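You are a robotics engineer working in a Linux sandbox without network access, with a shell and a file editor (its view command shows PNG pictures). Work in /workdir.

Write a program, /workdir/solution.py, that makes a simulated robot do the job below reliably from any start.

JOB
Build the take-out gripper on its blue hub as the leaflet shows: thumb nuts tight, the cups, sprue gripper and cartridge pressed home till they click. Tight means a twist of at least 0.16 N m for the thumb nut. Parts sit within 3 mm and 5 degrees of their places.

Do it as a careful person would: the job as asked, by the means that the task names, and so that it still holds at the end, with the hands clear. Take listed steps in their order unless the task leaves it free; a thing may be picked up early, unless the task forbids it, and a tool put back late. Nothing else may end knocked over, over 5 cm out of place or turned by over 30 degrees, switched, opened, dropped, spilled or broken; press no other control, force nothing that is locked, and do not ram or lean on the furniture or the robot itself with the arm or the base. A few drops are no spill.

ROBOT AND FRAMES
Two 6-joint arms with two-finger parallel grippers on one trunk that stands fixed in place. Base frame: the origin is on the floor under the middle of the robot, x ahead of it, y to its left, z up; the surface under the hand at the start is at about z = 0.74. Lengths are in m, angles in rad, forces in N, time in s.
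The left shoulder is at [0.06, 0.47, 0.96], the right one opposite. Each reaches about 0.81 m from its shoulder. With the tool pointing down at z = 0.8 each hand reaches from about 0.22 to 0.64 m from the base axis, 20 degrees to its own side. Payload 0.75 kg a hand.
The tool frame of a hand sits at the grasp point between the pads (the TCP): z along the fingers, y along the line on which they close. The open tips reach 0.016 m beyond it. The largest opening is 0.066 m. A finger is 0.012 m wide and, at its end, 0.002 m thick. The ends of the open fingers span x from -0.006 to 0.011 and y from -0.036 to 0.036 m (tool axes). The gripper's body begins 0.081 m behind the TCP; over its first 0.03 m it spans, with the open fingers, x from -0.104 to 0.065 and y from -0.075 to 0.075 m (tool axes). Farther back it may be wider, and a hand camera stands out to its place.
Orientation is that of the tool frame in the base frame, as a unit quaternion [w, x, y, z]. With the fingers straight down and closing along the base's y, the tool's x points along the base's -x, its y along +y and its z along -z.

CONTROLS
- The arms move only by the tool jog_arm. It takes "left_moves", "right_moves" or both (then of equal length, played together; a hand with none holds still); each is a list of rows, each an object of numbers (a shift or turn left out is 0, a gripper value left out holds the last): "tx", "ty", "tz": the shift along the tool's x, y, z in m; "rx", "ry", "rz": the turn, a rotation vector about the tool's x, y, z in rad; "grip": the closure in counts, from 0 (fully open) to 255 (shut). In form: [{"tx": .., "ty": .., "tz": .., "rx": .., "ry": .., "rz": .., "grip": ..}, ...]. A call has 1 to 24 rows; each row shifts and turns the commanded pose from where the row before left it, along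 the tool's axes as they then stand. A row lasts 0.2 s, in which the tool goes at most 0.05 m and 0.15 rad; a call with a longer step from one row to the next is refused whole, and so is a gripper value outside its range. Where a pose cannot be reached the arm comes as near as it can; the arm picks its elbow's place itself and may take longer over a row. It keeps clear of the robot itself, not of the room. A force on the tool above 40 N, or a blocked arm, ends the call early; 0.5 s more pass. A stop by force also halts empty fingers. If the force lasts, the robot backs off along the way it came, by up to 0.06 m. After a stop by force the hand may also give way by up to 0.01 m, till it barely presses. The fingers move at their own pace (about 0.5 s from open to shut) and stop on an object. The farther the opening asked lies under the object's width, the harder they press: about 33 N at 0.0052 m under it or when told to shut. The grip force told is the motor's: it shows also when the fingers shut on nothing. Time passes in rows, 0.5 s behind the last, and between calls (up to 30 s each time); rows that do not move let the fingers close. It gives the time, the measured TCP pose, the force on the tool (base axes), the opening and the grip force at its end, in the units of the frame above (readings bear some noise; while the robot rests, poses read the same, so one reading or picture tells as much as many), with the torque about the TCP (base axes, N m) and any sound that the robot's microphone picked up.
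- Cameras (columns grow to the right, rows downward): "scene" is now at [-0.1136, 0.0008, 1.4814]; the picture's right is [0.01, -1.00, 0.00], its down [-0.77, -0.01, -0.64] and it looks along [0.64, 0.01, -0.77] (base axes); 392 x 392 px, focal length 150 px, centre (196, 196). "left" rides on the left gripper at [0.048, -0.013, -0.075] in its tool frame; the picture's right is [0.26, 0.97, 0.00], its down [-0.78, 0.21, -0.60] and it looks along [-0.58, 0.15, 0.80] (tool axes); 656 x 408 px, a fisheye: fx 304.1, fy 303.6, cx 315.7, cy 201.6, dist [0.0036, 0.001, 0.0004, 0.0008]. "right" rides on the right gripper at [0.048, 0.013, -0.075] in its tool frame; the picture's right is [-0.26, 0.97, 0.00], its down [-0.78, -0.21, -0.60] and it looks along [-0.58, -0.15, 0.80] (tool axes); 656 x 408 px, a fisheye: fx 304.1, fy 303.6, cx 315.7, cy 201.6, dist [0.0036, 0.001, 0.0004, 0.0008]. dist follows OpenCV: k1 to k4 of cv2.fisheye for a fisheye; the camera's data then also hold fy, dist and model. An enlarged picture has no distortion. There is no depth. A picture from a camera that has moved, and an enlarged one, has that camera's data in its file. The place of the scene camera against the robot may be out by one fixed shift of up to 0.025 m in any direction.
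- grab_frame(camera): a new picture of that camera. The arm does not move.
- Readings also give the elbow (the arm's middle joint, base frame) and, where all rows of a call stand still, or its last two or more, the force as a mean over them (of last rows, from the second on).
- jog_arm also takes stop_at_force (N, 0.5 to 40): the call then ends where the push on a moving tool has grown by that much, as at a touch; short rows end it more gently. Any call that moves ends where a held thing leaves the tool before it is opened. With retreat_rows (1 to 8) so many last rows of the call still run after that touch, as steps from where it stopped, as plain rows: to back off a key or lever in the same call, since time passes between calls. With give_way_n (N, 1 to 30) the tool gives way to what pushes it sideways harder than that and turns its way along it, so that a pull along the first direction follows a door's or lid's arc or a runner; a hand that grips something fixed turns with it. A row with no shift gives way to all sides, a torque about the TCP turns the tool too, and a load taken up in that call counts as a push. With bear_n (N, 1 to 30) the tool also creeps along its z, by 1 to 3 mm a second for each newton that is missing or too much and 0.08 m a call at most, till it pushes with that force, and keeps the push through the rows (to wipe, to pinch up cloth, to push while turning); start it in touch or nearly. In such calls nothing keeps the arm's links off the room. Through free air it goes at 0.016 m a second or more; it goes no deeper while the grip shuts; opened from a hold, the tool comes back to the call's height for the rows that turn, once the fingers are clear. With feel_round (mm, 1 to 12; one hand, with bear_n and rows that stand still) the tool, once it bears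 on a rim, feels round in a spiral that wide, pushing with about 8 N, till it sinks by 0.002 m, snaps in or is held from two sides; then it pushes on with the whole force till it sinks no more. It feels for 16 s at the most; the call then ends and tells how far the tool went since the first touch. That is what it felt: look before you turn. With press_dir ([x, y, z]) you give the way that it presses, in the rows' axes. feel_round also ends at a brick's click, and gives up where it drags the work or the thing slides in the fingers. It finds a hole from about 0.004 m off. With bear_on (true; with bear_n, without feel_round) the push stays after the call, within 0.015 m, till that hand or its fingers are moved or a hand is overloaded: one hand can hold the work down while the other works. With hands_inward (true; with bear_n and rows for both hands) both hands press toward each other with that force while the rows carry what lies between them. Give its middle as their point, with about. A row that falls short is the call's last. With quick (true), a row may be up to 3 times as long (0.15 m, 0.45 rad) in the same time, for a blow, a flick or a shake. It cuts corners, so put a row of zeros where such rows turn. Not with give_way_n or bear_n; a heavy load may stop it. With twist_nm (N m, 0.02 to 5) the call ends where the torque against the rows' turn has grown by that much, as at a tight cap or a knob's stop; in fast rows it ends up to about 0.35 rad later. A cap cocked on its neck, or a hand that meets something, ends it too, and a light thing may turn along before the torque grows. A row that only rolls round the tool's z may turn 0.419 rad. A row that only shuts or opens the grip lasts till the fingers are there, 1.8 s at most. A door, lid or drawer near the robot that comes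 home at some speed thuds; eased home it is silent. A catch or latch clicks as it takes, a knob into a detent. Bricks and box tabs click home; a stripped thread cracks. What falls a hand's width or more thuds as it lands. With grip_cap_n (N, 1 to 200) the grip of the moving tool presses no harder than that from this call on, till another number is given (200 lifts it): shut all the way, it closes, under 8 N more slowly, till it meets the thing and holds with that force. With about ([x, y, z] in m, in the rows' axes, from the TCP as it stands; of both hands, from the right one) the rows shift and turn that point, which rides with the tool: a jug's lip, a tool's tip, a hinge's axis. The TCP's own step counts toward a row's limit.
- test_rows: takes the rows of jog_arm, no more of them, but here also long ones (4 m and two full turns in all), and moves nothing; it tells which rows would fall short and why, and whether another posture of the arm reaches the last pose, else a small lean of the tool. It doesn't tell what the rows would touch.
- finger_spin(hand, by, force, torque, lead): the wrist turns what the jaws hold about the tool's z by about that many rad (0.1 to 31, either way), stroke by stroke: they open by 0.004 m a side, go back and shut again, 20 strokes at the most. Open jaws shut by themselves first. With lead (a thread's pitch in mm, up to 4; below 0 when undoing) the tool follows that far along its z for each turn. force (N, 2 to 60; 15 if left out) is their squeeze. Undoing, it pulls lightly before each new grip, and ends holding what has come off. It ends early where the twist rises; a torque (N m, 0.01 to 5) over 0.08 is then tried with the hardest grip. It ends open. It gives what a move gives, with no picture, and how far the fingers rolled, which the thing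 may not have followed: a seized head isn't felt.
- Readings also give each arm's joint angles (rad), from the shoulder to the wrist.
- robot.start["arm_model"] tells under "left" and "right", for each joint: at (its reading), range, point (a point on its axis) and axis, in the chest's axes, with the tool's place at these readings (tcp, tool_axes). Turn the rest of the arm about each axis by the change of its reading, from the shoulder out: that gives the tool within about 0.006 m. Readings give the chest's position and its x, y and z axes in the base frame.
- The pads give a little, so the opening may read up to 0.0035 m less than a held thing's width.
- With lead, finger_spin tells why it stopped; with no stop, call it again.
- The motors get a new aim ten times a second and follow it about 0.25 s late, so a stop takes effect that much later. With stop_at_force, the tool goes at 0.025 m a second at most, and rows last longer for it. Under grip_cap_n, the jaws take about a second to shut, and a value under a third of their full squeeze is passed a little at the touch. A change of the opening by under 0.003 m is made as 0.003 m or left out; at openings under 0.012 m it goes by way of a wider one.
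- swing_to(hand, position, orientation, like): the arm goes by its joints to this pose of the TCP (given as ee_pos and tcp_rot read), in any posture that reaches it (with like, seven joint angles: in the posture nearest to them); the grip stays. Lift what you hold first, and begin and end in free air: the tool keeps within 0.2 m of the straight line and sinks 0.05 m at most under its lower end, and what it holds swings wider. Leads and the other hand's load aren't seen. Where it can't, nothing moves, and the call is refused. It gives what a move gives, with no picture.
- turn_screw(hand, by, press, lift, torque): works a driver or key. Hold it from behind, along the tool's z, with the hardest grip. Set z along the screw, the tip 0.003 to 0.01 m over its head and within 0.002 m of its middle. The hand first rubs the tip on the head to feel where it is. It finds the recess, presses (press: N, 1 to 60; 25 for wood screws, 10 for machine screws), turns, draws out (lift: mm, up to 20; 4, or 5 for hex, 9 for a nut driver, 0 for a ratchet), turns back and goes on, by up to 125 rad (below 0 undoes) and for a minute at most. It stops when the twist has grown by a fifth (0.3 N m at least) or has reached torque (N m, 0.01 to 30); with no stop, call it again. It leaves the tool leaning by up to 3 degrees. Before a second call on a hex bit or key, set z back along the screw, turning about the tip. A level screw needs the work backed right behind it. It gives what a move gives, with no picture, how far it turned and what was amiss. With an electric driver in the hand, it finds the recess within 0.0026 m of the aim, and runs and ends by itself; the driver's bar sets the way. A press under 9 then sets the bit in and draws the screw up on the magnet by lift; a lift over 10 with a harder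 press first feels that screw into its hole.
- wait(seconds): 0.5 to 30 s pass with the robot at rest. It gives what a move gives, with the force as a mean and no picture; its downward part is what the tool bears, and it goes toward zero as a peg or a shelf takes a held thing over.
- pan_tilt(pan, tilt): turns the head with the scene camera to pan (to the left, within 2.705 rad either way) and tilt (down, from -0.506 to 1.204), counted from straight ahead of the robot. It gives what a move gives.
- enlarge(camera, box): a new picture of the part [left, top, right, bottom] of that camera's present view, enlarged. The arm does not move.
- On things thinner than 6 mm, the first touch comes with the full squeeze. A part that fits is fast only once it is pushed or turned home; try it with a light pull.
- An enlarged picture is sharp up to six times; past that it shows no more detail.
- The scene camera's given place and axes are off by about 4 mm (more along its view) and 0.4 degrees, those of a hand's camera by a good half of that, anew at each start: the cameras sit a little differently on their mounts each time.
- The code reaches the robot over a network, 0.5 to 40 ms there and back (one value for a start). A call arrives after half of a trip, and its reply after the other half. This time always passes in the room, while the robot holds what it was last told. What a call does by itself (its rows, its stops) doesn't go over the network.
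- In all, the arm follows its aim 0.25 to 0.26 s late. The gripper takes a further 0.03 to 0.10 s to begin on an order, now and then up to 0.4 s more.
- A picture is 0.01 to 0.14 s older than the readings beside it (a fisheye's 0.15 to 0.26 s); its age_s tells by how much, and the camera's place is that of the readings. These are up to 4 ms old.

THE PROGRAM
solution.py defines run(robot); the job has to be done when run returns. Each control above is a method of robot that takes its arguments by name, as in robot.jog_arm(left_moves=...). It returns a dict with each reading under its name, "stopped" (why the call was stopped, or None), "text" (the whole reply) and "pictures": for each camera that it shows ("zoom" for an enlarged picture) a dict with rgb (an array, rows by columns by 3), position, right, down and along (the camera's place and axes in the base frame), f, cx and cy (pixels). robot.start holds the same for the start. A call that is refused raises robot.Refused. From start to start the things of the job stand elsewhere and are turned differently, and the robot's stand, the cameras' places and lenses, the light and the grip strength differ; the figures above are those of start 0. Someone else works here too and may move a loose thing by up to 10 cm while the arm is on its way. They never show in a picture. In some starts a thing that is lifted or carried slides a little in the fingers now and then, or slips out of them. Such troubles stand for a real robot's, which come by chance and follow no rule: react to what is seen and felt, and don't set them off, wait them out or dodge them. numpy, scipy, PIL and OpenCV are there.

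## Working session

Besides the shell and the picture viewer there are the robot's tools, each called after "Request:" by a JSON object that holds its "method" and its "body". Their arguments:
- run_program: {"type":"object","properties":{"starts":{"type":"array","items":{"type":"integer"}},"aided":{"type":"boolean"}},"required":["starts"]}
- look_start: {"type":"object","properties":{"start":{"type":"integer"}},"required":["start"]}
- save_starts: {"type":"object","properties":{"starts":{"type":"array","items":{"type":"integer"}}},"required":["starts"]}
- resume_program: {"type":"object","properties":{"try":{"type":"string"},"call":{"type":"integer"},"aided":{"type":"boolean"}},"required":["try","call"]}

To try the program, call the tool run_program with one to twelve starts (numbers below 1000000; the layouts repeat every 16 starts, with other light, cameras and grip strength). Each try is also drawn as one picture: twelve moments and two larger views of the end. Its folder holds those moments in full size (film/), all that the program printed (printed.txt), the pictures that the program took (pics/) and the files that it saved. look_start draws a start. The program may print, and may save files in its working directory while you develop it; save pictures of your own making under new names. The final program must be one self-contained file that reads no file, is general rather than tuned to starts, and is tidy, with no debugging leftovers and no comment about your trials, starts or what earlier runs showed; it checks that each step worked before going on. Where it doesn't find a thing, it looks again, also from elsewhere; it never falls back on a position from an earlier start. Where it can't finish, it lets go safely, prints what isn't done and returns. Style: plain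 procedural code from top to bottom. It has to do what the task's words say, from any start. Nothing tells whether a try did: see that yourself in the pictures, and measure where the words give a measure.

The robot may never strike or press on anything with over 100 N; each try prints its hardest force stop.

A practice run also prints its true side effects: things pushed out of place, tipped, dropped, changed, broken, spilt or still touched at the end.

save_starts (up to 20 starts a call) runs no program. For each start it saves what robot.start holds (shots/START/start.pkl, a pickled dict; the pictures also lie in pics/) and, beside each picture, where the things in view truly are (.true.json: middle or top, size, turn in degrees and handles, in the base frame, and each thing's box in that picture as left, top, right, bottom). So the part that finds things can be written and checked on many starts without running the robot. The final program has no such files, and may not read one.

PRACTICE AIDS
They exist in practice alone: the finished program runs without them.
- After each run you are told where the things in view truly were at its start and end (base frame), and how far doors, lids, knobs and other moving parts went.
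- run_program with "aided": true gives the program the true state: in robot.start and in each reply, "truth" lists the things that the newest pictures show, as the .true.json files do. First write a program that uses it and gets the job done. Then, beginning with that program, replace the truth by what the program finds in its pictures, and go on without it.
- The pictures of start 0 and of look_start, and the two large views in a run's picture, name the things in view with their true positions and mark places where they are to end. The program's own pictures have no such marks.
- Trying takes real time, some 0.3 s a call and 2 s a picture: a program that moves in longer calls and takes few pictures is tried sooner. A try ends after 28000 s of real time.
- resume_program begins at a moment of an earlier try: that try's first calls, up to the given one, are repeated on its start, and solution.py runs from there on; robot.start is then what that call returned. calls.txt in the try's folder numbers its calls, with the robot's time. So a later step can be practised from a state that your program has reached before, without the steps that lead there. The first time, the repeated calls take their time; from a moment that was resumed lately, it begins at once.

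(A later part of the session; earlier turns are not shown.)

View /tmp/a.png

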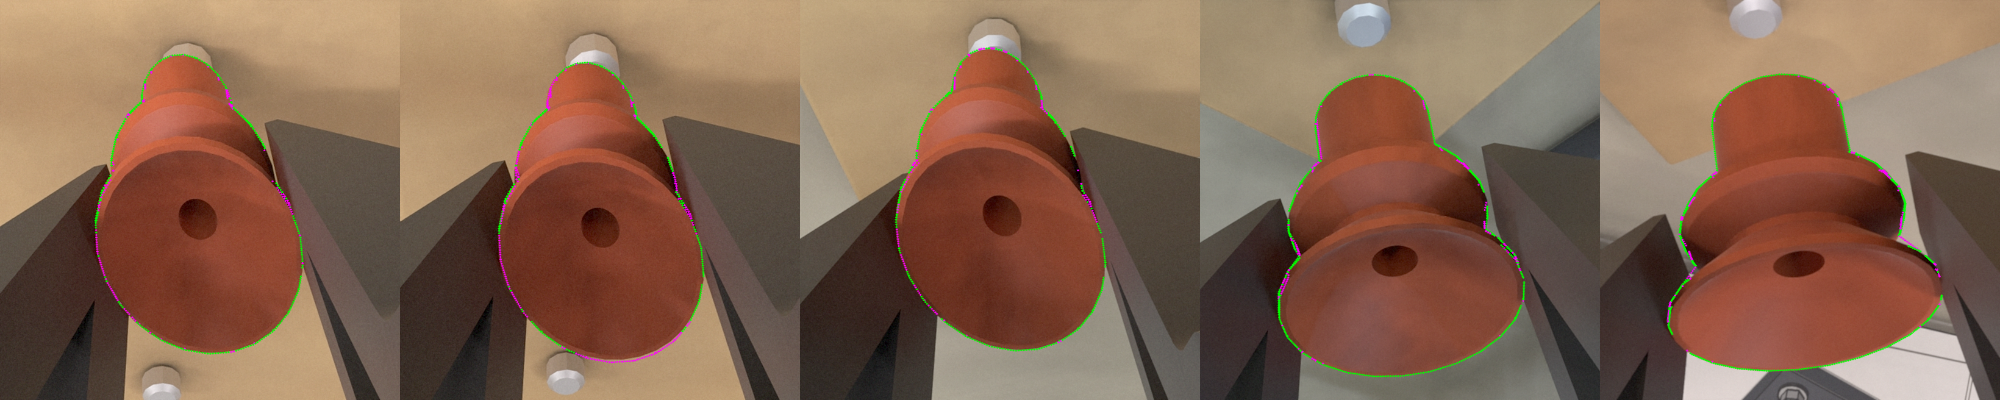

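```bash
cd /workdir && wc -l src/* && cat src/10_geometry* src/20_shapes* src/25_parts*
```

```text
   67 src/10_geometry.py
   70 src/20_shapes.py
   61 src/25_parts.py
  188 src/30_vision.py
  354 src/40_arm.py
   86 src/45_scene.py
  132 src/50_handling.py
  112 src/52_survey.py
  107 src/55_plan.py
  282 src/58_job.py
 1459 total
import cv2
import numpy as np
from scipy.spatial import ConvexHull
from scipy.spatial.transform import Rotation

MM = 0.001
DEG = np.pi / 180
UP = np.array([0.0, 0.0, 1.0])


# ---------------------------------------------------------------- poses (4 x 4 matrices)

def pose(place=(0, 0, 0), axes=None):
    T = np.eye(4)
    T[:3, 3] = place
    if axes is not None:
        T[:3, :3] = axes
    return T


def inv(T):
    return pose(-T[:3, :3].T @ T[:3, 3], T[:3, :3].T)


def apply(T, points):
    return np.asarray(points, float) @ T[:3, :3].T + T[:3, 3]


def spin(vector):
    return cv2.Rodrigues(np.asarray(vector, float))[0]


def spin_vector(axes):
    return Rotation.from_matrix(axes).as_rotvec()


def step_pose(step):
    return pose(step[:3], spin(step[3:6]))


def pose_step(T):
    return np.r_[T[:3, 3], spin_vector(T[:3, :3])]


def upright(place, yaw=0.0):
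    return pose(place, spin(UP * yaw))


def shifted(T, shift):
    return pose(T[:3, 3] + shift, T[:3, :3])


def yaw_of(T):
    return np.arctan2(T[1, 0], T[0, 0])


def lean_of(T):
    return np.arccos(np.clip(T[2, 2], -1, 1))


def wrap(angle, period=2 * np.pi):
    return (angle + period / 2) % period - period / 2


def norm(vector):
    return float(np.linalg.norm(vector))


# ---------------------------------------------------------------- shapes: lists of convex solids, given in mm

GROUND, BLUE, ALU, BLACK, BRASS, RED, GREEN, YELLOW, WOOD, NAVY, SLATE, SOOT, PAPER, VAGUE = range(14)
COLOURS = np.array([
    [0.08, -0.15, -0.1], [-0.45, 0.55, -0.7], [0.0, 0.02, 0.0], [0.0, 0.02, -1.3], [0.3, -1.1, -0.5],
    [0.9, -0.35, -0.5], [-0.85, -0.45, -0.8], [0.2, -1.4, -0.2], [0.26, -0.42, -0.1], [-0.45, 0.6, -1.7],
    [0.0, 0.1, -0.9], [0.0, 0.0, -2.3], [0.0, 0.0, 0.45], [0.0, 0.0, 0.0]], np.float32)
COLOUR_SPREAD = np.array([0.2, 0.25, 0.6], np.float32)
CONTRAST = np.linalg.norm((COLOURS[:, None] - COLOURS) / COLOUR_SPREAD, axis=2)
CONTRAST[VAGUE] = CONTRAST[:, VAGUE] = 0


def solid(stuff, corners, sharp=True, cone=None):
    """The convex hull of the corners. Solids that are not sharp only hide what lies behind them."""
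    corners = np.asarray(corners, float) * MM
    hull = ConvexHull(corners)
    lines = []
    if cone is None:
        for face, neighbours in enumerate(hull.neighbors):
            for k, other in enumerate(neighbours):
                if other > face and hull.equations[face, :3] @ hull.equations[other, :3] < 0.99:
                    lines.append(corners[np.delete(hull.simplices[face], k)])
    low, high = corners.min(0), corners.max(0)
    middle = (low + high) / 2
    return {"stuff": stuff, "sharp": sharp, "cone": cone, "lines": lines, "corners": corners, "middle": middle,
            "low": low, "high": high, "faces": corners[hull.simplices],
            "planes": np.unique(np.round(hull.equations, 7), axis=0),
            "radius": np.linalg.norm(corners - middle, axis=1).max()}


def box(stuff, xs, ys, zs, sharp=True):
    return [solid(stuff, [(x, y, z) for x in xs for y in ys for z in zs], sharp)]


def lathe(stuff, profile, x=0.0, y=0.0, sharp=True):
    """A turned body from its (radius, height) profile."""
    angles = np.arange(24) * np.pi / 12
    solids = []
    for (r0, z0), (r1, z1) in zip(profile, profile[1:]):
        if z1 > z0:
            corners = [(x + r * np.cos(a), y + r * np.sin(a), z) for r, z in ((r0, z0), (r1, z1)) for a in angles]
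            solids.append(solid(stuff, corners, sharp, tuple(MM * np.array([x, y, r0, z0, r1, z1]))))
    return solids



def cloud(shape, spacing):
    """Points all over a shape's surface."""
    points = []
    for a, b, c in np.concatenate([solid["faces"] for solid in shape]):
        n = int(max(norm(a - b), norm(b - c), norm(c - a)) / spacing) + 1
        points += [(i * a + j * b + (n - i - j) * c) / n for i in range(n + 1) for j in range(n + 1 - i)]
    points = np.array(points)
    points = points[np.unique(np.round(points / spacing), axis=0, return_index=True)[1]]
    return np.concatenate([points] + [solid["corners"] for solid in shape if not solid["cone"]])


def clearance(points, things, enough=0.02):
    """How far the points stay from the things, a list of (shape, pose); below zero if inside one."""
    least = enough
    for shape, T in things:
        local = apply(inv(T), points)
        low, high = local.min(0), local.max(0)
        for solid in shape:
            if np.all((solid["low"] < high + least) & (solid["high"] > low - least)):
                near = local[np.all((local > solid["low"] - enough) & (local < solid["high"] + enough), 1)]
                if len(near):
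                    least = min(least, (near @ solid["planes"][:, :3].T + solid["planes"][:, 3]).max(1).min())
    return least

def hub_shape():
    """Origin on the table under the square socket, x along the beam toward the round socket."""
    plate = [(i * (59.75 - a), j * (59.75 - b), z) for i in (-1, 1) for j in (-1, 1)
             for a, b, z in ((1, 1, 9.9), (0, 1, 8.9), (1, 0, 8.9), (0, 1, 0.8), (1, 0, 0.8))]
    shape = [solid(SLATE, plate)] + lathe(VAGUE, [(20, 10), (20, 32), (31, 32), (31, 44)], sharp=False)
    shape += box(BLUE, (-62, 112), (-30, 30), (44.3, 66)) + box(VAGUE, (83, 99), (-53, -30), (47, 63), False)
    shape += box(NAVY, (-6.2, 6.2), (-10.2, 10.2), (65, 66.02)) + lathe(NAVY, [(5.85, 65), (5.85, 66.02)], 90.9)
    for x in (-42, 42):
        shape += lathe(ALU, [(2.93, 66), (2.93, 96.7), (2.1, 97.7)], x)
        for side in (-1, 1):
            shape += box(BLUE, (x + side * 10.9, x + side * 14.3), (-30, 30), (66, 70.3))
    return shape


def rail_shape():
    """Origin under the middle hole, y along the rail."""
    shape = box(ALU, (-9.95, 9.95), (-62.3, 62.3), (0, 20)) + box(BLACK, (-9.97, 9.97), (-60.9, 60.9), (7.4, 12.6))
    for side in (-1, 1):
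        y = side * STEM / MM
        shape += box(BLACK, (-9.97, 9.97), (side * 62.3, side * 64.95), (0, 20.02))
        shape += lathe(BRASS, [(7, 20), (7, 24.6)], 0, y, False) + lathe(VAGUE, [(5.6, 24.6), (5.6, 50.3)], 0, y, False)
        shape += lathe(BRASS, [(7.48, 50.3), (7.48, 56.5), (2.6, 56.5), (2.6, 59.6), (3.8, 59.6), (2.9, 63.3)], 0, y)
    return shape


def sprue_gripper_shape():
    """Origin where the body meets its tenon, y along the body's long side."""
    shape = box(GREEN, (-9.35, 9.35), (-15.77, 15.77), (0, 34.2)) + box(VAGUE, (-6, 6), (-10, 10), (-11, 0), False)
    for side in (-1, 1):
        shape += box(BLACK, (-3.53, 3.53), (side * 5.06, side * 9.9), (34.2, 56.4))
    return shape


def finger_shape(side):
    """In the tool frame, with the jaws shut."""
    tip = [(x, side * y, 16.1) for x in (8.1, -1.95) for y in (0, 1.7)]
    tip += [(x, side * y, -37) for x in (18.74, -20.74) for y in (5.16, 24.9)]
    profile = ((18, -36), (25, -43), (27.5, -52), (23, -63), (20, -80), (-25, -80), (-27, -55), (-21.5, -36))
    root = [(x, side * y, z) for x, z in profile for y in (5, 26)]
    return [solid(BLACK, tip), solid(VAGUE, root, False)]


STEM = 43.7 * MM
HUB = hub_shape()
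RAIL = rail_shape()
NUT = lathe(BLACK, [(6.7, 0), (6.7, 5.8), (11.78, 5.8), (11.78, 14.2), (11, 15)]) + lathe(SOOT, [(3.2, 14), (3.2, 15.02)])
CUP = lathe(RED, [(7.95, 0), (7.95, 11), (12.2, 13.7), (12.97, 15.4), (12.2, 17.3), (10, 19), (15.05, 26.3), (15.05, 27)])
SPRUE_GRIPPER = sprue_gripper_shape()
CARTRIDGE = lathe(YELLOW, [(5.97, -11.1), (5.97, 0), (9, 0), (9, 12), (7.97, 12), (7.97, 35.9), (6.6, 38)])
PEG_BOARD = box(WOOD, (-60, 60), (-60, 60), (0, 10))
PARTS_BLOCK = box(WOOD, (-20, 20), (-60, 60), (0, 18))
LEAFLET = [solid(PAPER, [(x, y, z) for y in (-210, 210) for x, z in ((0, 0), (96, 265), (193, 0))])]
FINGERS = {side: finger_shape(side) for side in (-1, 1)}
PALM = (box(VAGUE, (-27, 27), (-75, 75), (-111, -80)) + box(VAGUE, (0, 65), (-30, 30), (-111, -78))
        + box(VAGUE, (-104, 0), (-30, 30), (-160, -81)) + box(VAGUE, (-35, 35), (-40, 40), (-230, -111)))
FINGER_POINTS = {side: cloud(FINGERS[side], 4 * MM) for side in (-1, 1)}
PALM_POINTS = cloud(PALM, 12 * MM)
SHAPES = {"hub": HUB, "cup rail": RAIL, "thumb nut": NUT, "suction cup": CUP, "sprue gripper": SPRUE_GRIPPER,
          "vacuum cartridge": CARTRIDGE, "peg board": PEG_BOARD, "parts block": PARTS_BLOCK, "leaflet": LEAFLET}
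POINTS = {name: cloud(shape, (20 if name == "leaflet" else 5) * MM) for name, shape in SHAPES.items()}
```

```bash
cd /workdir && cat src/30_vision* src/40_arm*
```

```text
# ---------------------------------------------------------------- fitting shapes to pictures

def make_view(picture, camera, cast=(0, 0, 0)):
    """A pinhole picture with its camera's pose and its colours as log(r/g), log(b/g), log(light)."""
    rgb = np.asarray(picture["rgb"], np.float32)
    logs = np.log(cv2.GaussianBlur(rgb, (0, 0), 0.7) + 8)
    light = logs @ np.float32([0.35, 0.45, 0.2])
    colours = np.dstack([logs[..., 0] - logs[..., 1], logs[..., 2] - logs[..., 1], light - np.percentile(light, 85)])
    return {"rgb": rgb, "colours": (colours - cast).astype(np.float32), "T": camera, "f": picture["f"],
            "centre": np.array([picture["cx"], picture["cy"]])}


def colour_cast(picture):
    """How far a camera's colours are off, going by the bare bench, which is most of what is bright."""
    colours = make_view(picture, None)["colours"]
    return (np.median(colours[colours[..., 2] > -0.5], axis=0) - COLOURS[GROUND]) * [1, 1, 0]


def project(view, points):
    local = apply(inv(view["T"]), points)
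    return view["centre"] + view["f"] * local[..., :2] / np.maximum(local[..., 2:], 1e-4)


def rays(view, pixels):
    flat = (np.asarray(pixels, float) - view["centre"]) / view["f"]
    ways = np.concatenate([flat, np.ones_like(flat[..., :1])], -1) @ view["T"][:3, :3].T
    return ways / np.linalg.norm(ways, axis=-1, keepdims=True)


def trace(eye, ways, things):
    """Distance to, and stuff of, the first solid on each ray; things is a list of (shape, pose)."""
    far = np.full(len(ways), np.inf)
    stuff = np.zeros(len(ways), int)
    for shape, T in things:
        start, local = apply(inv(T), eye), ways @ T[:3, :3]
        for solid in shape:
            to_middle = solid["middle"] - start
            near = np.nonzero(to_middle @ to_middle - np.maximum(local @ to_middle, 0) ** 2 < solid["radius"] ** 2)[0]
            if len(near) == 0:
                continue
            slope = local[near] @ solid["planes"][:, :3].T
            cross = -(solid["planes"][:, :3] @ start + solid["planes"][:, 3]) / np.where(slope == 0, 1e-12, slope)
            enter = np.where(slope < 0, cross, 0).max(1)
            leave = np.where(slope >= 0, cross, np.inf).min(1)
            hit = (enter < leave) & (enter < far[near])
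            far[near[hit]] = enter[hit]
            stuff[near[hit]] = solid["stuff"]
    return far, stuff


def outline(shape, eye, spacing):
    """Points and directions along the edges and silhouettes of a shape, in its own frame."""
    points, tangents = [], []
    for solid in shape:
        if not solid["sharp"]:
            continue
        lines = list(solid["lines"])
        if solid["cone"]:
            x, y, r0, z0, r1, z1 = solid["cone"]
            for r, z in ((r0, z0), (r1, z1)):
                a = np.linspace(0, 2 * np.pi, max(8, int(2 * np.pi * r / spacing)), endpoint=False)
                points.append(np.c_[x + r * np.cos(a), y + r * np.sin(a), np.full(len(a), z)])
                tangents.append(np.c_[-np.sin(a), np.cos(a), np.zeros(len(a))])
            ratio = (r0 + (r1 - r0) * (eye[2] - z0) / (z1 - z0)) / max(np.hypot(eye[0] - x, eye[1] - y), 1e-6)
            if abs(ratio) < 1:
                for a in np.arctan2(eye[1] - y, eye[0] - x) + np.array([-1, 1]) * np.arccos(ratio):
                    lines.append([np.array([x + r * np.cos(a), y + r * np.sin(a), z]) for r, z in ((r0, z0), (r1, z1))])
        for a, b in lines:
            count = int(norm(b - a) / spacing + 0.5)
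            if count:
                points.append(a + np.outer((np.arange(count) + 0.5) / count, b - a))
                tangents.append(np.tile((b - a) / norm(b - a), (count, 1)))
    return np.concatenate(points), np.concatenate(tangents)


def visible_edges(view, things, others, gap):
    """Edge points of the things that should show in the view, with the stuff on their two sides."""
    eye = view["T"][:3, 3]
    points, tangents = [], []
    for shape, T in things:
        local_eye = apply(inv(T), eye)
        p, t = outline(shape, local_eye, gap * norm(local_eye) / view["f"])
        points.append(apply(T, p))
        tangents.append(t @ T[:3, :3].T)
    points, tangents = np.concatenate(points), np.concatenate(tangents)
    pixels = project(view, points)
    along = project(view, points + 0.1 * MM * tangents) - pixels
    distance = np.linalg.norm(points - eye, axis=1)
    length = np.linalg.norm(along, axis=1)
    keep = np.all((pixels > 4) & (pixels < np.array(view["rgb"].shape[1::-1]) - 5), axis=1)
    keep &= ((points - eye) @ view["T"][:3, 2] > 0.01) & (length > 0.02 * MM * view["f"] / distance)
    points, pixels, distance = points[keep], pixels[keep], distance[keep]
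    normals = along[keep][:, ::-1] * [1, -1] / length[keep, None]
    aside = normals * np.maximum(1.0, 0.3 * MM * view["f"] / distance)[:, None]
    across = np.concatenate([pixels + step * aside for step in (-1, 0, 1, -2.2, 2.2)])
    far, stuff = (values.reshape(5, -1) for values in trace(eye, rays(view, across), things + others))
    slack = 0.6 * MM + 1.5 * distance / view["f"]
    keep = (far[1] > distance - slack) & (np.maximum(far[0], far[2]) > distance - slack)
    keep &= (CONTRAST[stuff[0], stuff[2]] > 1.0) & (stuff[3] == stuff[0]) & (stuff[4] == stuff[2])
    return {"points": points[keep], "pixels": pixels[keep], "normals": normals[keep],
            "first": stuff[0, keep], "second": stuff[2, keep]}


def sample(image, pixels):
    shape = pixels.shape[:-1]
    grid = np.ascontiguousarray(pixels.reshape(shape[0], -1, 2), np.float32)
    return cv2.remap(image, grid, None, cv2.INTER_LINEAR, borderMode=cv2.BORDER_REPLICATE).reshape(shape + (3,))


def blend(colours, edges):
    """How far each colour has gone from the stuff on an edge's first side (0) to that on its second (1)."""
    first = COLOURS[edges["first"]]
    change = COLOURS[edges["second"]] - first
    weights = change / COLOUR_SPREAD ** 2
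    weights /= np.sum(weights * change, 1, keepdims=True)
    return np.clip(np.einsum("nkc,nc->nk", colours, weights) - np.sum(first * weights, 1, keepdims=True), 0, 1)


def best_shift(view, edges, reach):
    """The shift of the picture, within reach pixels, that puts the most edge points on fitting edges."""
    stride = max(2.0, reach / 18)
    pick = slice(None, None, len(edges["pixels"]) // 250 + 1)
    edges = {key: value[pick] for key, value in edges.items()}
    steps = np.arange(-int(reach / stride), int(reach / stride) + 1) * stride
    shifts = np.stack(np.meshgrid(steps, steps), -1).reshape(-1, 2)
    soft = cv2.GaussianBlur(view["colours"], (0, 0), stride / 3)
    at = edges["pixels"][:, None] + shifts
    aside = edges["normals"][:, None] * stride
    score = (blend(sample(soft, at + aside), edges) - blend(sample(soft, at - aside), edges)).mean(0)
    return shifts[np.argmax(score * (1 - 0.15 * np.sum(shifts ** 2, 1) / reach ** 2))]


def find_edges(view, edges, reach):
    """For each edge point: how far along its normal the picture's edge lies, and how clear that is."""
    steps = np.arange(-reach - 4, reach + 5.0)
    at = edges["pixels"][:, None] + steps[:, None] * edges["normals"][:, None]
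    level = blend(sample(view["colours"], at), edges)
    rise = (level[:, 6:-2] + level[:, 5:-3] - level[:, 3:-5] - level[:, 2:-6]) / 2
    best = np.argmax(np.minimum(rise, 0.6 + 0.2 * rise) * np.exp(-0.5 * (steps[4:-4] / (reach + 1)) ** 2), 1)
    rows = np.arange(len(best))
    strip = sample(view["rgb"], at)[rows[:, None], best[:, None] + np.arange(1, 8)]
    across = strip[:, 5:].mean(1) - strip[:, :2].mean(1)
    slope = np.maximum(np.einsum("nkc,nc->nk", np.diff(strip, axis=1), across), 0) ** 2 + 1e-9
    return steps[4:-4][best] + slope @ np.arange(-2.5, 3) / slope.sum(1), rise[rows, best]


def edge_jacobian(view, edges, T):
    """How a small step of the pose T, in its own frame, moves the edge points along their normals."""
    local = apply(inv(view["T"]), edges["points"])
    n = edges["normals"]
    gradient = np.c_[n, -np.sum(n * local[:, :2], 1) / local[:, 2]] * view["f"] / local[:, 2:]
    gradient = gradient @ view["T"][:3, :3].T @ T[:3, :3]
    return np.c_[gradient, np.cross(apply(inv(T), edges["points"]), gradient)]


def fit(view, pieces, guess, spread, others=(), reach=0.0):
    """The pose of a rigid group of pieces (shape, pose in the group) that fits the picture's edges.

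    spread is the uncertainty of the guess along and about its own axes, reach the distance searched round it.
    Returns the pose, the share of the edge points that were found, and the covariance of the pose."""
    T, others = guess.copy(), list(others)
    prior = np.diag(1 / np.asarray(spread, float) ** 2)
    information, share = prior, 0.0
    scale = view["f"] / norm(T[:3, 3] - view["T"][:3, 3])
    wide = int(np.clip(2.0 * MM * scale, 4, 16))
    for number, window in enumerate(([0] if reach else []) + [wide, wide, wide // 2 + 1, 3, 2]):
        edges = visible_edges(view, [(shape, T @ place) for shape, place in pieces], others, np.clip(MM * scale, 2.5, 6))
        if len(edges["pixels"]) < 12:
            return guess, 0.0, np.linalg.inv(prior)
        if window == 0:
            offsets = edges["normals"] @ best_shift(view, edges, max(reach * scale, 4))
            clear, noise = np.ones(len(offsets)), [100.0]
        else:
            offsets, clear = find_edges(view, edges, window)
            noise = np.geomspace(max(window / 2, 0.7), max(window / 8, 0.7), 6)
        J = edge_jacobian(view, edges, T)
        drift = pose_step(inv(guess) @ T)
        step = np.zeros(6)
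        for width in noise:
            weights = np.clip(3 * clear - 0.3, 0, 1) / (1 + ((offsets - J @ step) / width) ** 2) ** 2
            weights *= min(1, 60 / len(weights)) / (0.5 if window else 3.0) ** 2
            information = J.T @ (weights[:, None] * J) + prior
            step = np.linalg.solve(information, J.T @ (weights * offsets) - prior @ drift)
        T = T @ step_pose(step)
        share = float(np.mean((clear > 0.15) & (np.abs(offsets - J @ step) < max(1.2, 0.25 * MM * scale))))
    return T, share, np.linalg.inv(information)


# ---------------------------------------------------------------- the arms
# The world frame is the hub's. Each arm learns how its readings map into it from its own looks at the hub.

JOINTS = [0, 1, 3, 4, 5, 6]
GIVE = np.array([11.0, 2.8, 2.7, 10.0, 8.0, 100.0]) * 1e-3        # rad per N m
STICK = np.array([4.0, 1.0, 1.0, 2.5, 2.5, 6.0]) * 1e-3           # rad of friction without load
LOAD_STICK = np.array([0.0, 0.55, 0.65, 0.0, 0.0, 0.0])           # friction as a share of the load
LINKS = [(1, 0.79, 1, 2, 0.68), (2, 0.32, 2, 4, 0.35), (3, 0.41, 2, 4, 0.84), (4, 0.77, 4, 6, 0.54)]
LEVERS = np.array([0.62, 0, 0, 0, 0.23, 0])                       # m; of the joints that steer the tool sideways
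WRIST = 0.2
REACH = 0.595                                                     # from shoulder to wrist, with something to spare
STRETCH = 0.602
TABLE = 0.74
OPEN = 0.066
PINCH = pose([3 * MM, 0, 14 * MM])                                # between the fingertips, in the tool frame
MAP_SPREAD = np.array([0.03, 0.03, 0.02, 0.08, 0.008, 0.008, 0.04, 0.04, 0.04, 0.005, 0.005, 0.005])


class Trouble(Exception):
    """A step did not work."""


def quaternion_axes(q):
    return Rotation.from_quat([q[1], q[2], q[3], q[0]]).as_matrix()


def camera_pose(picture):
    axes = np.array([picture["right"], picture["down"], picture["along"]]).T
    return pose(picture["position"], Rotation.from_matrix(axes).as_matrix())


def make_arm(robot, hand):
    start, model = robot.start, robot.start["arm_model"][hand]
    chest = pose(start["chest position"], np.array(start["chest axes"]).T)
    axes = np.array(model["axis"])[JOINTS] @ chest[:3, :3].T
    tool = chest @ pose(model["tcp"], Rotation.from_matrix(np.array(model["tool_axes"]).T).as_matrix())
    arm = {"robot": robot, "hand": hand, "at": np.array(model["at"])[JOINTS], "range": np.array(model["range"])[JOINTS],
           "points": apply(chest, np.array(model["point"])[JOINTS]), "axes": axes / np.linalg.norm(axes, axis=1)[:, None],
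           "tool": tool, "lens": start["pictures"][hand], "mount": inv(tool) @ camera_pose(start["pictures"][hand]),
           "base": pose(UP * -TABLE), "map": np.zeros(12), "cast": np.zeros(3), "sightings": [], "aim": None,
           "way": np.zeros(6), "bias": np.zeros((2, 6)), "held": None, "heard": ""}
    note(arm, start)
    return arm


def forward(arm, q):
    """The tool's pose as the readings give it, its Jacobian, and the torques of the arm's weight."""
    R, shift = np.eye(3), np.zeros(3)
    axes, points = np.empty((6, 3)), np.empty((7, 3))
    for j in range(6):
        axes[j], points[j] = R @ arm["axes"][j], R @ arm["points"][j] + shift
        R = R @ spin(arm["axes"][j] * (q[j] - arm["at"][j]))
        shift = points[j] - R @ arm["points"][j]
    T = pose(shift, R) @ arm["tool"]
    points[6] = T[:3, 3]
    weight = np.zeros(6)
    for last, mass, a, b, share in LINKS:
        lever = (points[a] + share * (points[b] - points[a]) - points[:last + 1])
        weight[:last + 1] += 9.81 * mass * (axes[:last + 1, 1] * lever[:, 0] - axes[:last + 1, 0] * lever[:, 1])
    return T, np.r_[np.cross(axes, points[6] - points[:6]).T, axes.T], weight


def inverse(arm, T, q):
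    """Joint angles near q that give the pose T, and how far they miss it."""
    q = np.array(q, float)
    for _ in range(25):
        now, J, _ = forward(arm, q)
        error = np.r_[T[:3, 3] - now[:3, 3], spin_vector(T[:3, :3] @ now[:3, :3].T)]
        if np.abs(error).max() < 2e-6:
            break
        step = np.linalg.solve(J.T @ J + 1e-6 * np.eye(6), J.T @ error)
        q += step * min(1, 0.3 / np.abs(step).max())
        q[[2, 4]] = np.maximum(q[[2, 4]], [0.25, 0.15])
    return q, np.abs(error).max()


def note(arm, reply):
    hand = arm["hand"]
    read = pose(reply[hand + "_ee_pos"], quaternion_axes(reply[hand + "_tcp_rot"]))
    q = np.array(reply[hand + "_joint angles"])[JOINTS]
    T, J, _ = forward(arm, q)
    weights = np.array([6.0, 6.0, 6.0, 1.0, 1.0, 1.0])
    error = weights * np.r_[read[:3, 3] - T[:3, 3], spin_vector(read[:3, :3] @ T[:3, :3].T)]
    J = weights[:, None] * J
    arm["q"] = q + np.linalg.solve(J.T @ J + np.eye(6), J.T @ error)
    arm["width"], arm["squeeze"] = reply[hand + "_gripper_width"], reply[hand + "_finger_force"]
    arm["force"] = np.array(reply.get(hand + "_mean force", reply[hand + "_force"]))
    arm["torque"] = np.array(reply[hand + "_ft_torque"])
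    arm["heard"] += " " + str(reply.get("heard", ""))


def mapping(arm, values):
    """The base in the world, the joints' true offsets, and the hand's twist on the wrist."""
    return upright(values[:3], values[3]) @ arm["base"], np.r_[0, values[4:9]], pose(axes=spin(values[9:]))


def tool_pose(arm, q=None):
    """Where the tool truly is, in the world."""
    base, offsets, twist = mapping(arm, arm["map"])
    return base @ forward(arm, (arm["q"] if q is None else q) + offsets)[0] @ twist


def shoulder(arm):
    return apply(mapping(arm, arm["map"])[0], arm["points"][1])


def play(arm, q):
    """How near the joints come to their ends."""
    return min((q - arm["range"][:, 0]).min(), (arm["range"][:, 1] - q).min())


def joints_for(arm, T, q=None):
    """The joint readings, near q, at which the tool truly is at T; None if it can't get there."""
    base, offsets, twist = mapping(arm, arm["map"])
    to_wrist = T[:3, 3] - WRIST * T[:3, 2] - shoulder(arm)
    if norm(to_wrist) > STRETCH + 0.001:
        return None
    if q is None:
        bearing = np.arctan2(to_wrist[1], to_wrist[0])
        side = np.sign(arm["axes"][0, 2])
        q = np.array([side * (bearing - yaw_of(base)), 0.5, 1.3, 0, 1.2, side * wrap(bearing - heading_of(T))])
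    q, miss = inverse(arm, inv(base) @ T @ inv(twist), q + offsets)
    q = q - offsets
    return q if miss < 1e-4 and play(arm, q) > 0.01 else None


def within_reach(arm, T, reach=REACH, most=40 * DEG):
    """T, leant toward the shoulder about the fingertips as far as it takes to reach it."""
    tips, home = (T @ PINCH)[:3, 3], shoulder(arm)
    axis = np.cross(UP, home - tips)
    lean = pose(tips, spin(axis / norm(axis) * most / 40)) @ pose(-tips)
    for _ in range(40):
        if norm(T[:3, 3] - WRIST * T[:3, 2] - home) < reach:
            break
        T = lean @ T
    return T


def learn(arm, seen, covariance):
    """Take in a look at the hub that showed the tool at the pose seen."""
    covariance = covariance + np.diag([0.4 * MM] * 3 + [0.1 * DEG] * 3) ** 2
    arm["sightings"].append((arm["q"].copy(), seen, np.linalg.cholesky(np.linalg.inv(covariance)).T))

    def misfit(values):
        base, offsets, twist = mapping(arm, values)
        errors = [scale @ pose_step(inv(T) @ base @ forward(arm, q + offsets)[0] @ twist) for q, T, scale in arm["sightings"]]
        return np.concatenate(errors + [values / MAP_SPREAD])

    for _ in range(3):
        error = misfit(arm["map"])
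        J = np.array([(misfit(arm["map"] + step) - error) / 1e-6 for step in 1e-6 * np.eye(12)]).T
        arm["map"] = arm["map"] - np.linalg.lstsq(J, error, rcond=None)[0]


def lag(arm, q, way, force=(0, 0, 0)):
    """How far each joint rests from its aim after a move in the given way, with the tool pushing by force."""
    _, J, weight = forward(arm, q)
    load = GIVE * (weight - J[:3].T @ np.asarray(force, float))
    bias = np.where(way == 0, arm["bias"].mean(0), arm["bias"][(way > 0).astype(int), np.arange(6)])
    return load - way * (STICK + LOAD_STICK * np.abs(load)) + bias


def counts(width):
    return int(round(np.clip(255 * (1 - width / OPEN), 0, 255)))


def between(A, B, stride, turn):
    """Poses on the straight way from A to B, without A."""
    shift, rotation = B[:3, 3] - A[:3, 3], spin_vector(A[:3, :3].T @ B[:3, :3])
    count = int(max(norm(shift) / stride, norm(rotation) / turn)) + 1
    return [pose(A[:3, 3] + shift * k / count, A[:3, :3] @ spin(rotation * k / count)) for k in range(1, count + 1)]


def swing(arm, q, push=0.0):
    """Go by the joints: unlike a jog, this sets the commanded pose exactly. Returns why it was stopped, or None.

    A joint that need not turn is aimed at the middle of its friction, so that it stays where it is."""
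    arm["way"] = np.sign(q - arm["q"]) * (np.abs(q - arm["q"]) > 3e-4)
    arm["aim"] = forward(arm, q - lag(arm, q, arm["way"], -UP * push))[0]
    x, y, z, w = Rotation.from_matrix(arm["aim"][:3, :3]).as_quat().tolist()
    reply = arm["robot"].swing_to(hand=arm["hand"], position=arm["aim"][:3, 3].tolist(), orientation=[w, x, y, z],
                                  like=np.insert(q, 2, 0.0).tolist())
    note(arm, reply)
    return reply["stopped"]


def glide(arm, q, share=0.5):
    """A short swing in free air; the next one allows for a share of what the joints fell short or overshot."""
    before = arm["q"]
    stopped = swing(arm, q)
    stuck = np.abs(arm["q"] - before) < 0.3 * np.abs(q - before)
    log("       glide", (q - before) * 1000, "->", (arm["q"] - q) * 1000, "bias", arm["bias"][(arm["way"] > 0).astype(int), np.arange(6)] * 1000)  # DBG
    miss = (arm["q"] - q - stuck * arm["way"] * 5e-4) * np.abs(arm["way"])
    index = (arm["way"] > 0).astype(int), np.arange(6)
    arm["bias"][index] = np.clip(arm["bias"][index] + share * np.clip(miss, -0.006, 0.006), -0.012, 0.012)
    return stopped


def send(arm, aims, rests=1, **options):
    """Take the commanded pose through the aims (joint angles). Returns why it was stopped, or None."""
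    rows = []
    for aim in aims:
        for T in between(arm["aim"], forward(arm, aim)[0], 0.048, 0.145):
            step = np.round(pose_step(inv(arm["aim"]) @ T), 4)
            arm["aim"] = arm["aim"] @ step_pose(step)
            rows.append(dict(zip(("tx", "ty", "tz", "rx", "ry", "rz"), step.tolist())))
    rows += [{"tz": 0.0}] * rests
    for first in range(0, len(rows), 24):
        reply = arm["robot"].jog_arm(**{arm["hand"] + "_moves": rows[first:first + 24]}, **options)
        note(arm, reply)
        if reply["stopped"]:
            swing(arm, arm["q"])
            return reply["stopped"]
    return None


def reaching(arm, T, q):
    q = joints_for(arm, within_reach(arm, T, STRETCH, 5 * DEG), q)
    if q is None:
        raise Trouble("the %s hand cannot reach its next pose" % arm["hand"])
    return q


def move(arm, *stops, speed=0.12, free=True, **options):
    """Take the tool straight through the stops, the joints' sag and friction allowed for."""
    q, last, way, aims = arm["q"], tool_pose(arm), np.zeros(6), []
    for stop in stops:
        for T in between(last, stop, speed * 0.2, 0.13):
            after = reaching(arm, T, q)
            way = np.where(np.abs(after - q) > 5e-4, np.sign(after - q), way)
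            q = after
            aims.append(q - lag(arm, q, way))
        last = stop
    stopped = send(arm, aims, **options)
    return glide(arm, q, 0.3) if free and not stopped else stopped


def settle(arm, T, within):
    """Correct the tool's pose in free air till the fingertips are within that distance of where T has them."""
    for _ in range(6):
        if norm(((tool_pose(arm) - T) @ PINCH)[:3, 3]) < within:
            break
        glide(arm, reaching(arm, T, arm["q"]))


def turns_to(arm, point, target):
    """The turns of the shoulder's two joints and of the wrist's nod that bring a point of the tool to the target."""
    here, joints = apply(tool_pose(arm), point), np.eye(6)[[0, 1, 4]]
    J = np.array([apply(tool_pose(arm, arm["q"] + 1e-3 * joint), point) - here for joint in joints]).T / 1e-3
    return np.linalg.solve(J, target - here) @ joints


def steer(arm, point, target, within):
    """Swing the shoulder and nod the wrist till the point would come down on the target if the upper arm sank."""
    for _ in range(10):
        turns = turns_to(arm, point, target)
        turns[np.abs(turns) * LEVERS < within] = 0
        if not turns.any():
            break
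        glide(arm, arm["q"] + turns, 0.7)


def sink(arm, point, target, beyond):
    """Turn the upper arm alone, to bring the point so far under the target; each millimetre is about a newton."""
    turns = turns_to(arm, point, target - UP * beyond) * [0, 1, 0, 0, 0, 0]
    if swing(arm, arm["q"] + turns, 2.5 * (beyond > 0)):
        raise Trouble("the %s hand was stopped at the seat" % arm["hand"])


def set_jaws(arm, width, **options):
    rows = [{"grip": counts(width)}] + [{"tz": 0.0}] * 2
    note(arm, arm["robot"].jog_arm(**{arm["hand"] + "_moves": rows}, **options))


def heading_of(tool):
    return np.arctan2(-tool[0, 1], tool[1, 1])


def hand_pose(place, heading, tilt):
    """The tool with its fingertips at place, leaning by tilt so that it points toward heading, jaws level."""
    axes = spin(UP * heading) @ spin([0, -tilt, 0]) @ np.diag([-1.0, 1.0, -1.0])
    return pose(place, axes) @ inv(PINCH)


def hand_points(width):
    return np.concatenate([PALM_POINTS] + [FINGER_POINTS[side] + [0, side * width / 2, 0] for side in (-1, 1)])


# ---------------------------------------------------------------- the hand cameras

def fingers(arm, tool):
    return [(FINGERS[side], tool @ pose([0, side * arm["width"] / 2, 0])) for side in (-1, 1)]


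def corners(things):
    return np.concatenate([apply(T, solid["corners"]) for shape, T in things for solid in shape])


def fisheye_pixels(arm, camera, points):
    local = apply(inv(camera), points)
    radius = np.maximum(np.hypot(local[:, 0], local[:, 1]), 1e-9)
    lens = arm["lens"]
    return [lens["cx"], lens["cy"]] + lens["f"] * (np.arctan2(radius, local[:, 2]) / radius)[:, None] * local[:, :2]


def close_up(arm, points, margin):
    """An enlarged picture from the hand's camera that takes in the points."""
    pixels = fisheye_pixels(arm, tool_pose(arm) @ arm["mount"], points)
    height, width = arm["lens"]["rgb"].shape[:2]
    low = np.clip(pixels.min(0) - margin, [width / 2 - 220, 0], [width / 2 + 110, height - 110])
    high = np.clip(pixels.max(0) + margin, low + 110, [width / 2 + 220, height])
    return arm["robot"].enlarge(camera=arm["hand"], box=[int(v) for v in (*low, *high)])["pictures"]["zoom"]


def look(arm, points, margin=25):
    note(arm, arm["robot"].wait(seconds=0.5))                     # pictures are older than the readings
    return make_view(close_up(arm, points, margin), tool_pose(arm) @ arm["mount"], arm["cast"])


def calibrate_camera(arm):
    """Find how the camera truly sits on the hand, from where it sees the open fingers over the bench."""
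    tool = tool_pose(arm)
    picture = close_up(arm, apply(tool, [(x, y, z) for x, z in ((0.008, 0.016), (-0.012, -0.012)) for y in (-0.036, 0.036)]), 25)
    arm["cast"] = colour_cast(picture)
    view = make_view(picture, tool @ arm["mount"], arm["cast"])
    spread = [2.5 * MM] * 3 + [0.15 * DEG] * 3
    seen, share, _ = fit(view, fingers(arm, np.eye(4)), tool, spread, reach=7 * MM)
    seen, share, _ = fit(view, fingers(arm, np.eye(4)), seen, spread)
    debug(view, fingers(arm, seen), [], "fingers %.2f %s cast %s" % (share, mmdeg(inv(tool) @ seen), arm["cast"]))  # DBG
    if share > 0.7:
        arm["mount"] = inv(seen) @ view["T"]
    return share > 0.7


def sight_hub(arm, others):
    """Learn from a look at the hub where the hand truly is."""
    tool = tool_pose(arm)
    view = look(arm, corners([(HUB, np.eye(4))]))
    others, fits = fingers(arm, tool) + others, []
    for turn, rise, wide in [(0, 0, 0.008)] + [(turn, rise, 0.05) for rise in (0, 12, -12) for turn in (0, 3, -3, 6, -6)]:
        hub = upright(UP * rise * MM, turn * DEG)
        for reach in (wide, 0.008, 0):
            hub, share, covariance = fit(view, [(HUB, np.eye(4))], hub, [0.01] * 3 + [0.04] * 3, others, reach)
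        fits.append((share, hub, covariance))
        if share > 0.85:
            break
    share, hub, covariance = max(fits, key=lambda found: found[0])
    seen = inv(hub) @ tool
    debug(view, [(HUB, hub)], others, "hub %.2f %s" % (share, mmdeg(inv(tool) @ seen)))  # DBG
    R, (x, y, z) = seen[:3, :3].T, seen[:3, 3]
    carry = np.block([[R, R @ np.array([[0, z, -y], [-z, 0, x], [y, -x, 0]])], [np.zeros((3, 3)), R]])
    if share > 0.6:
        learn(arm, seen, carry @ covariance @ carry.T)
```

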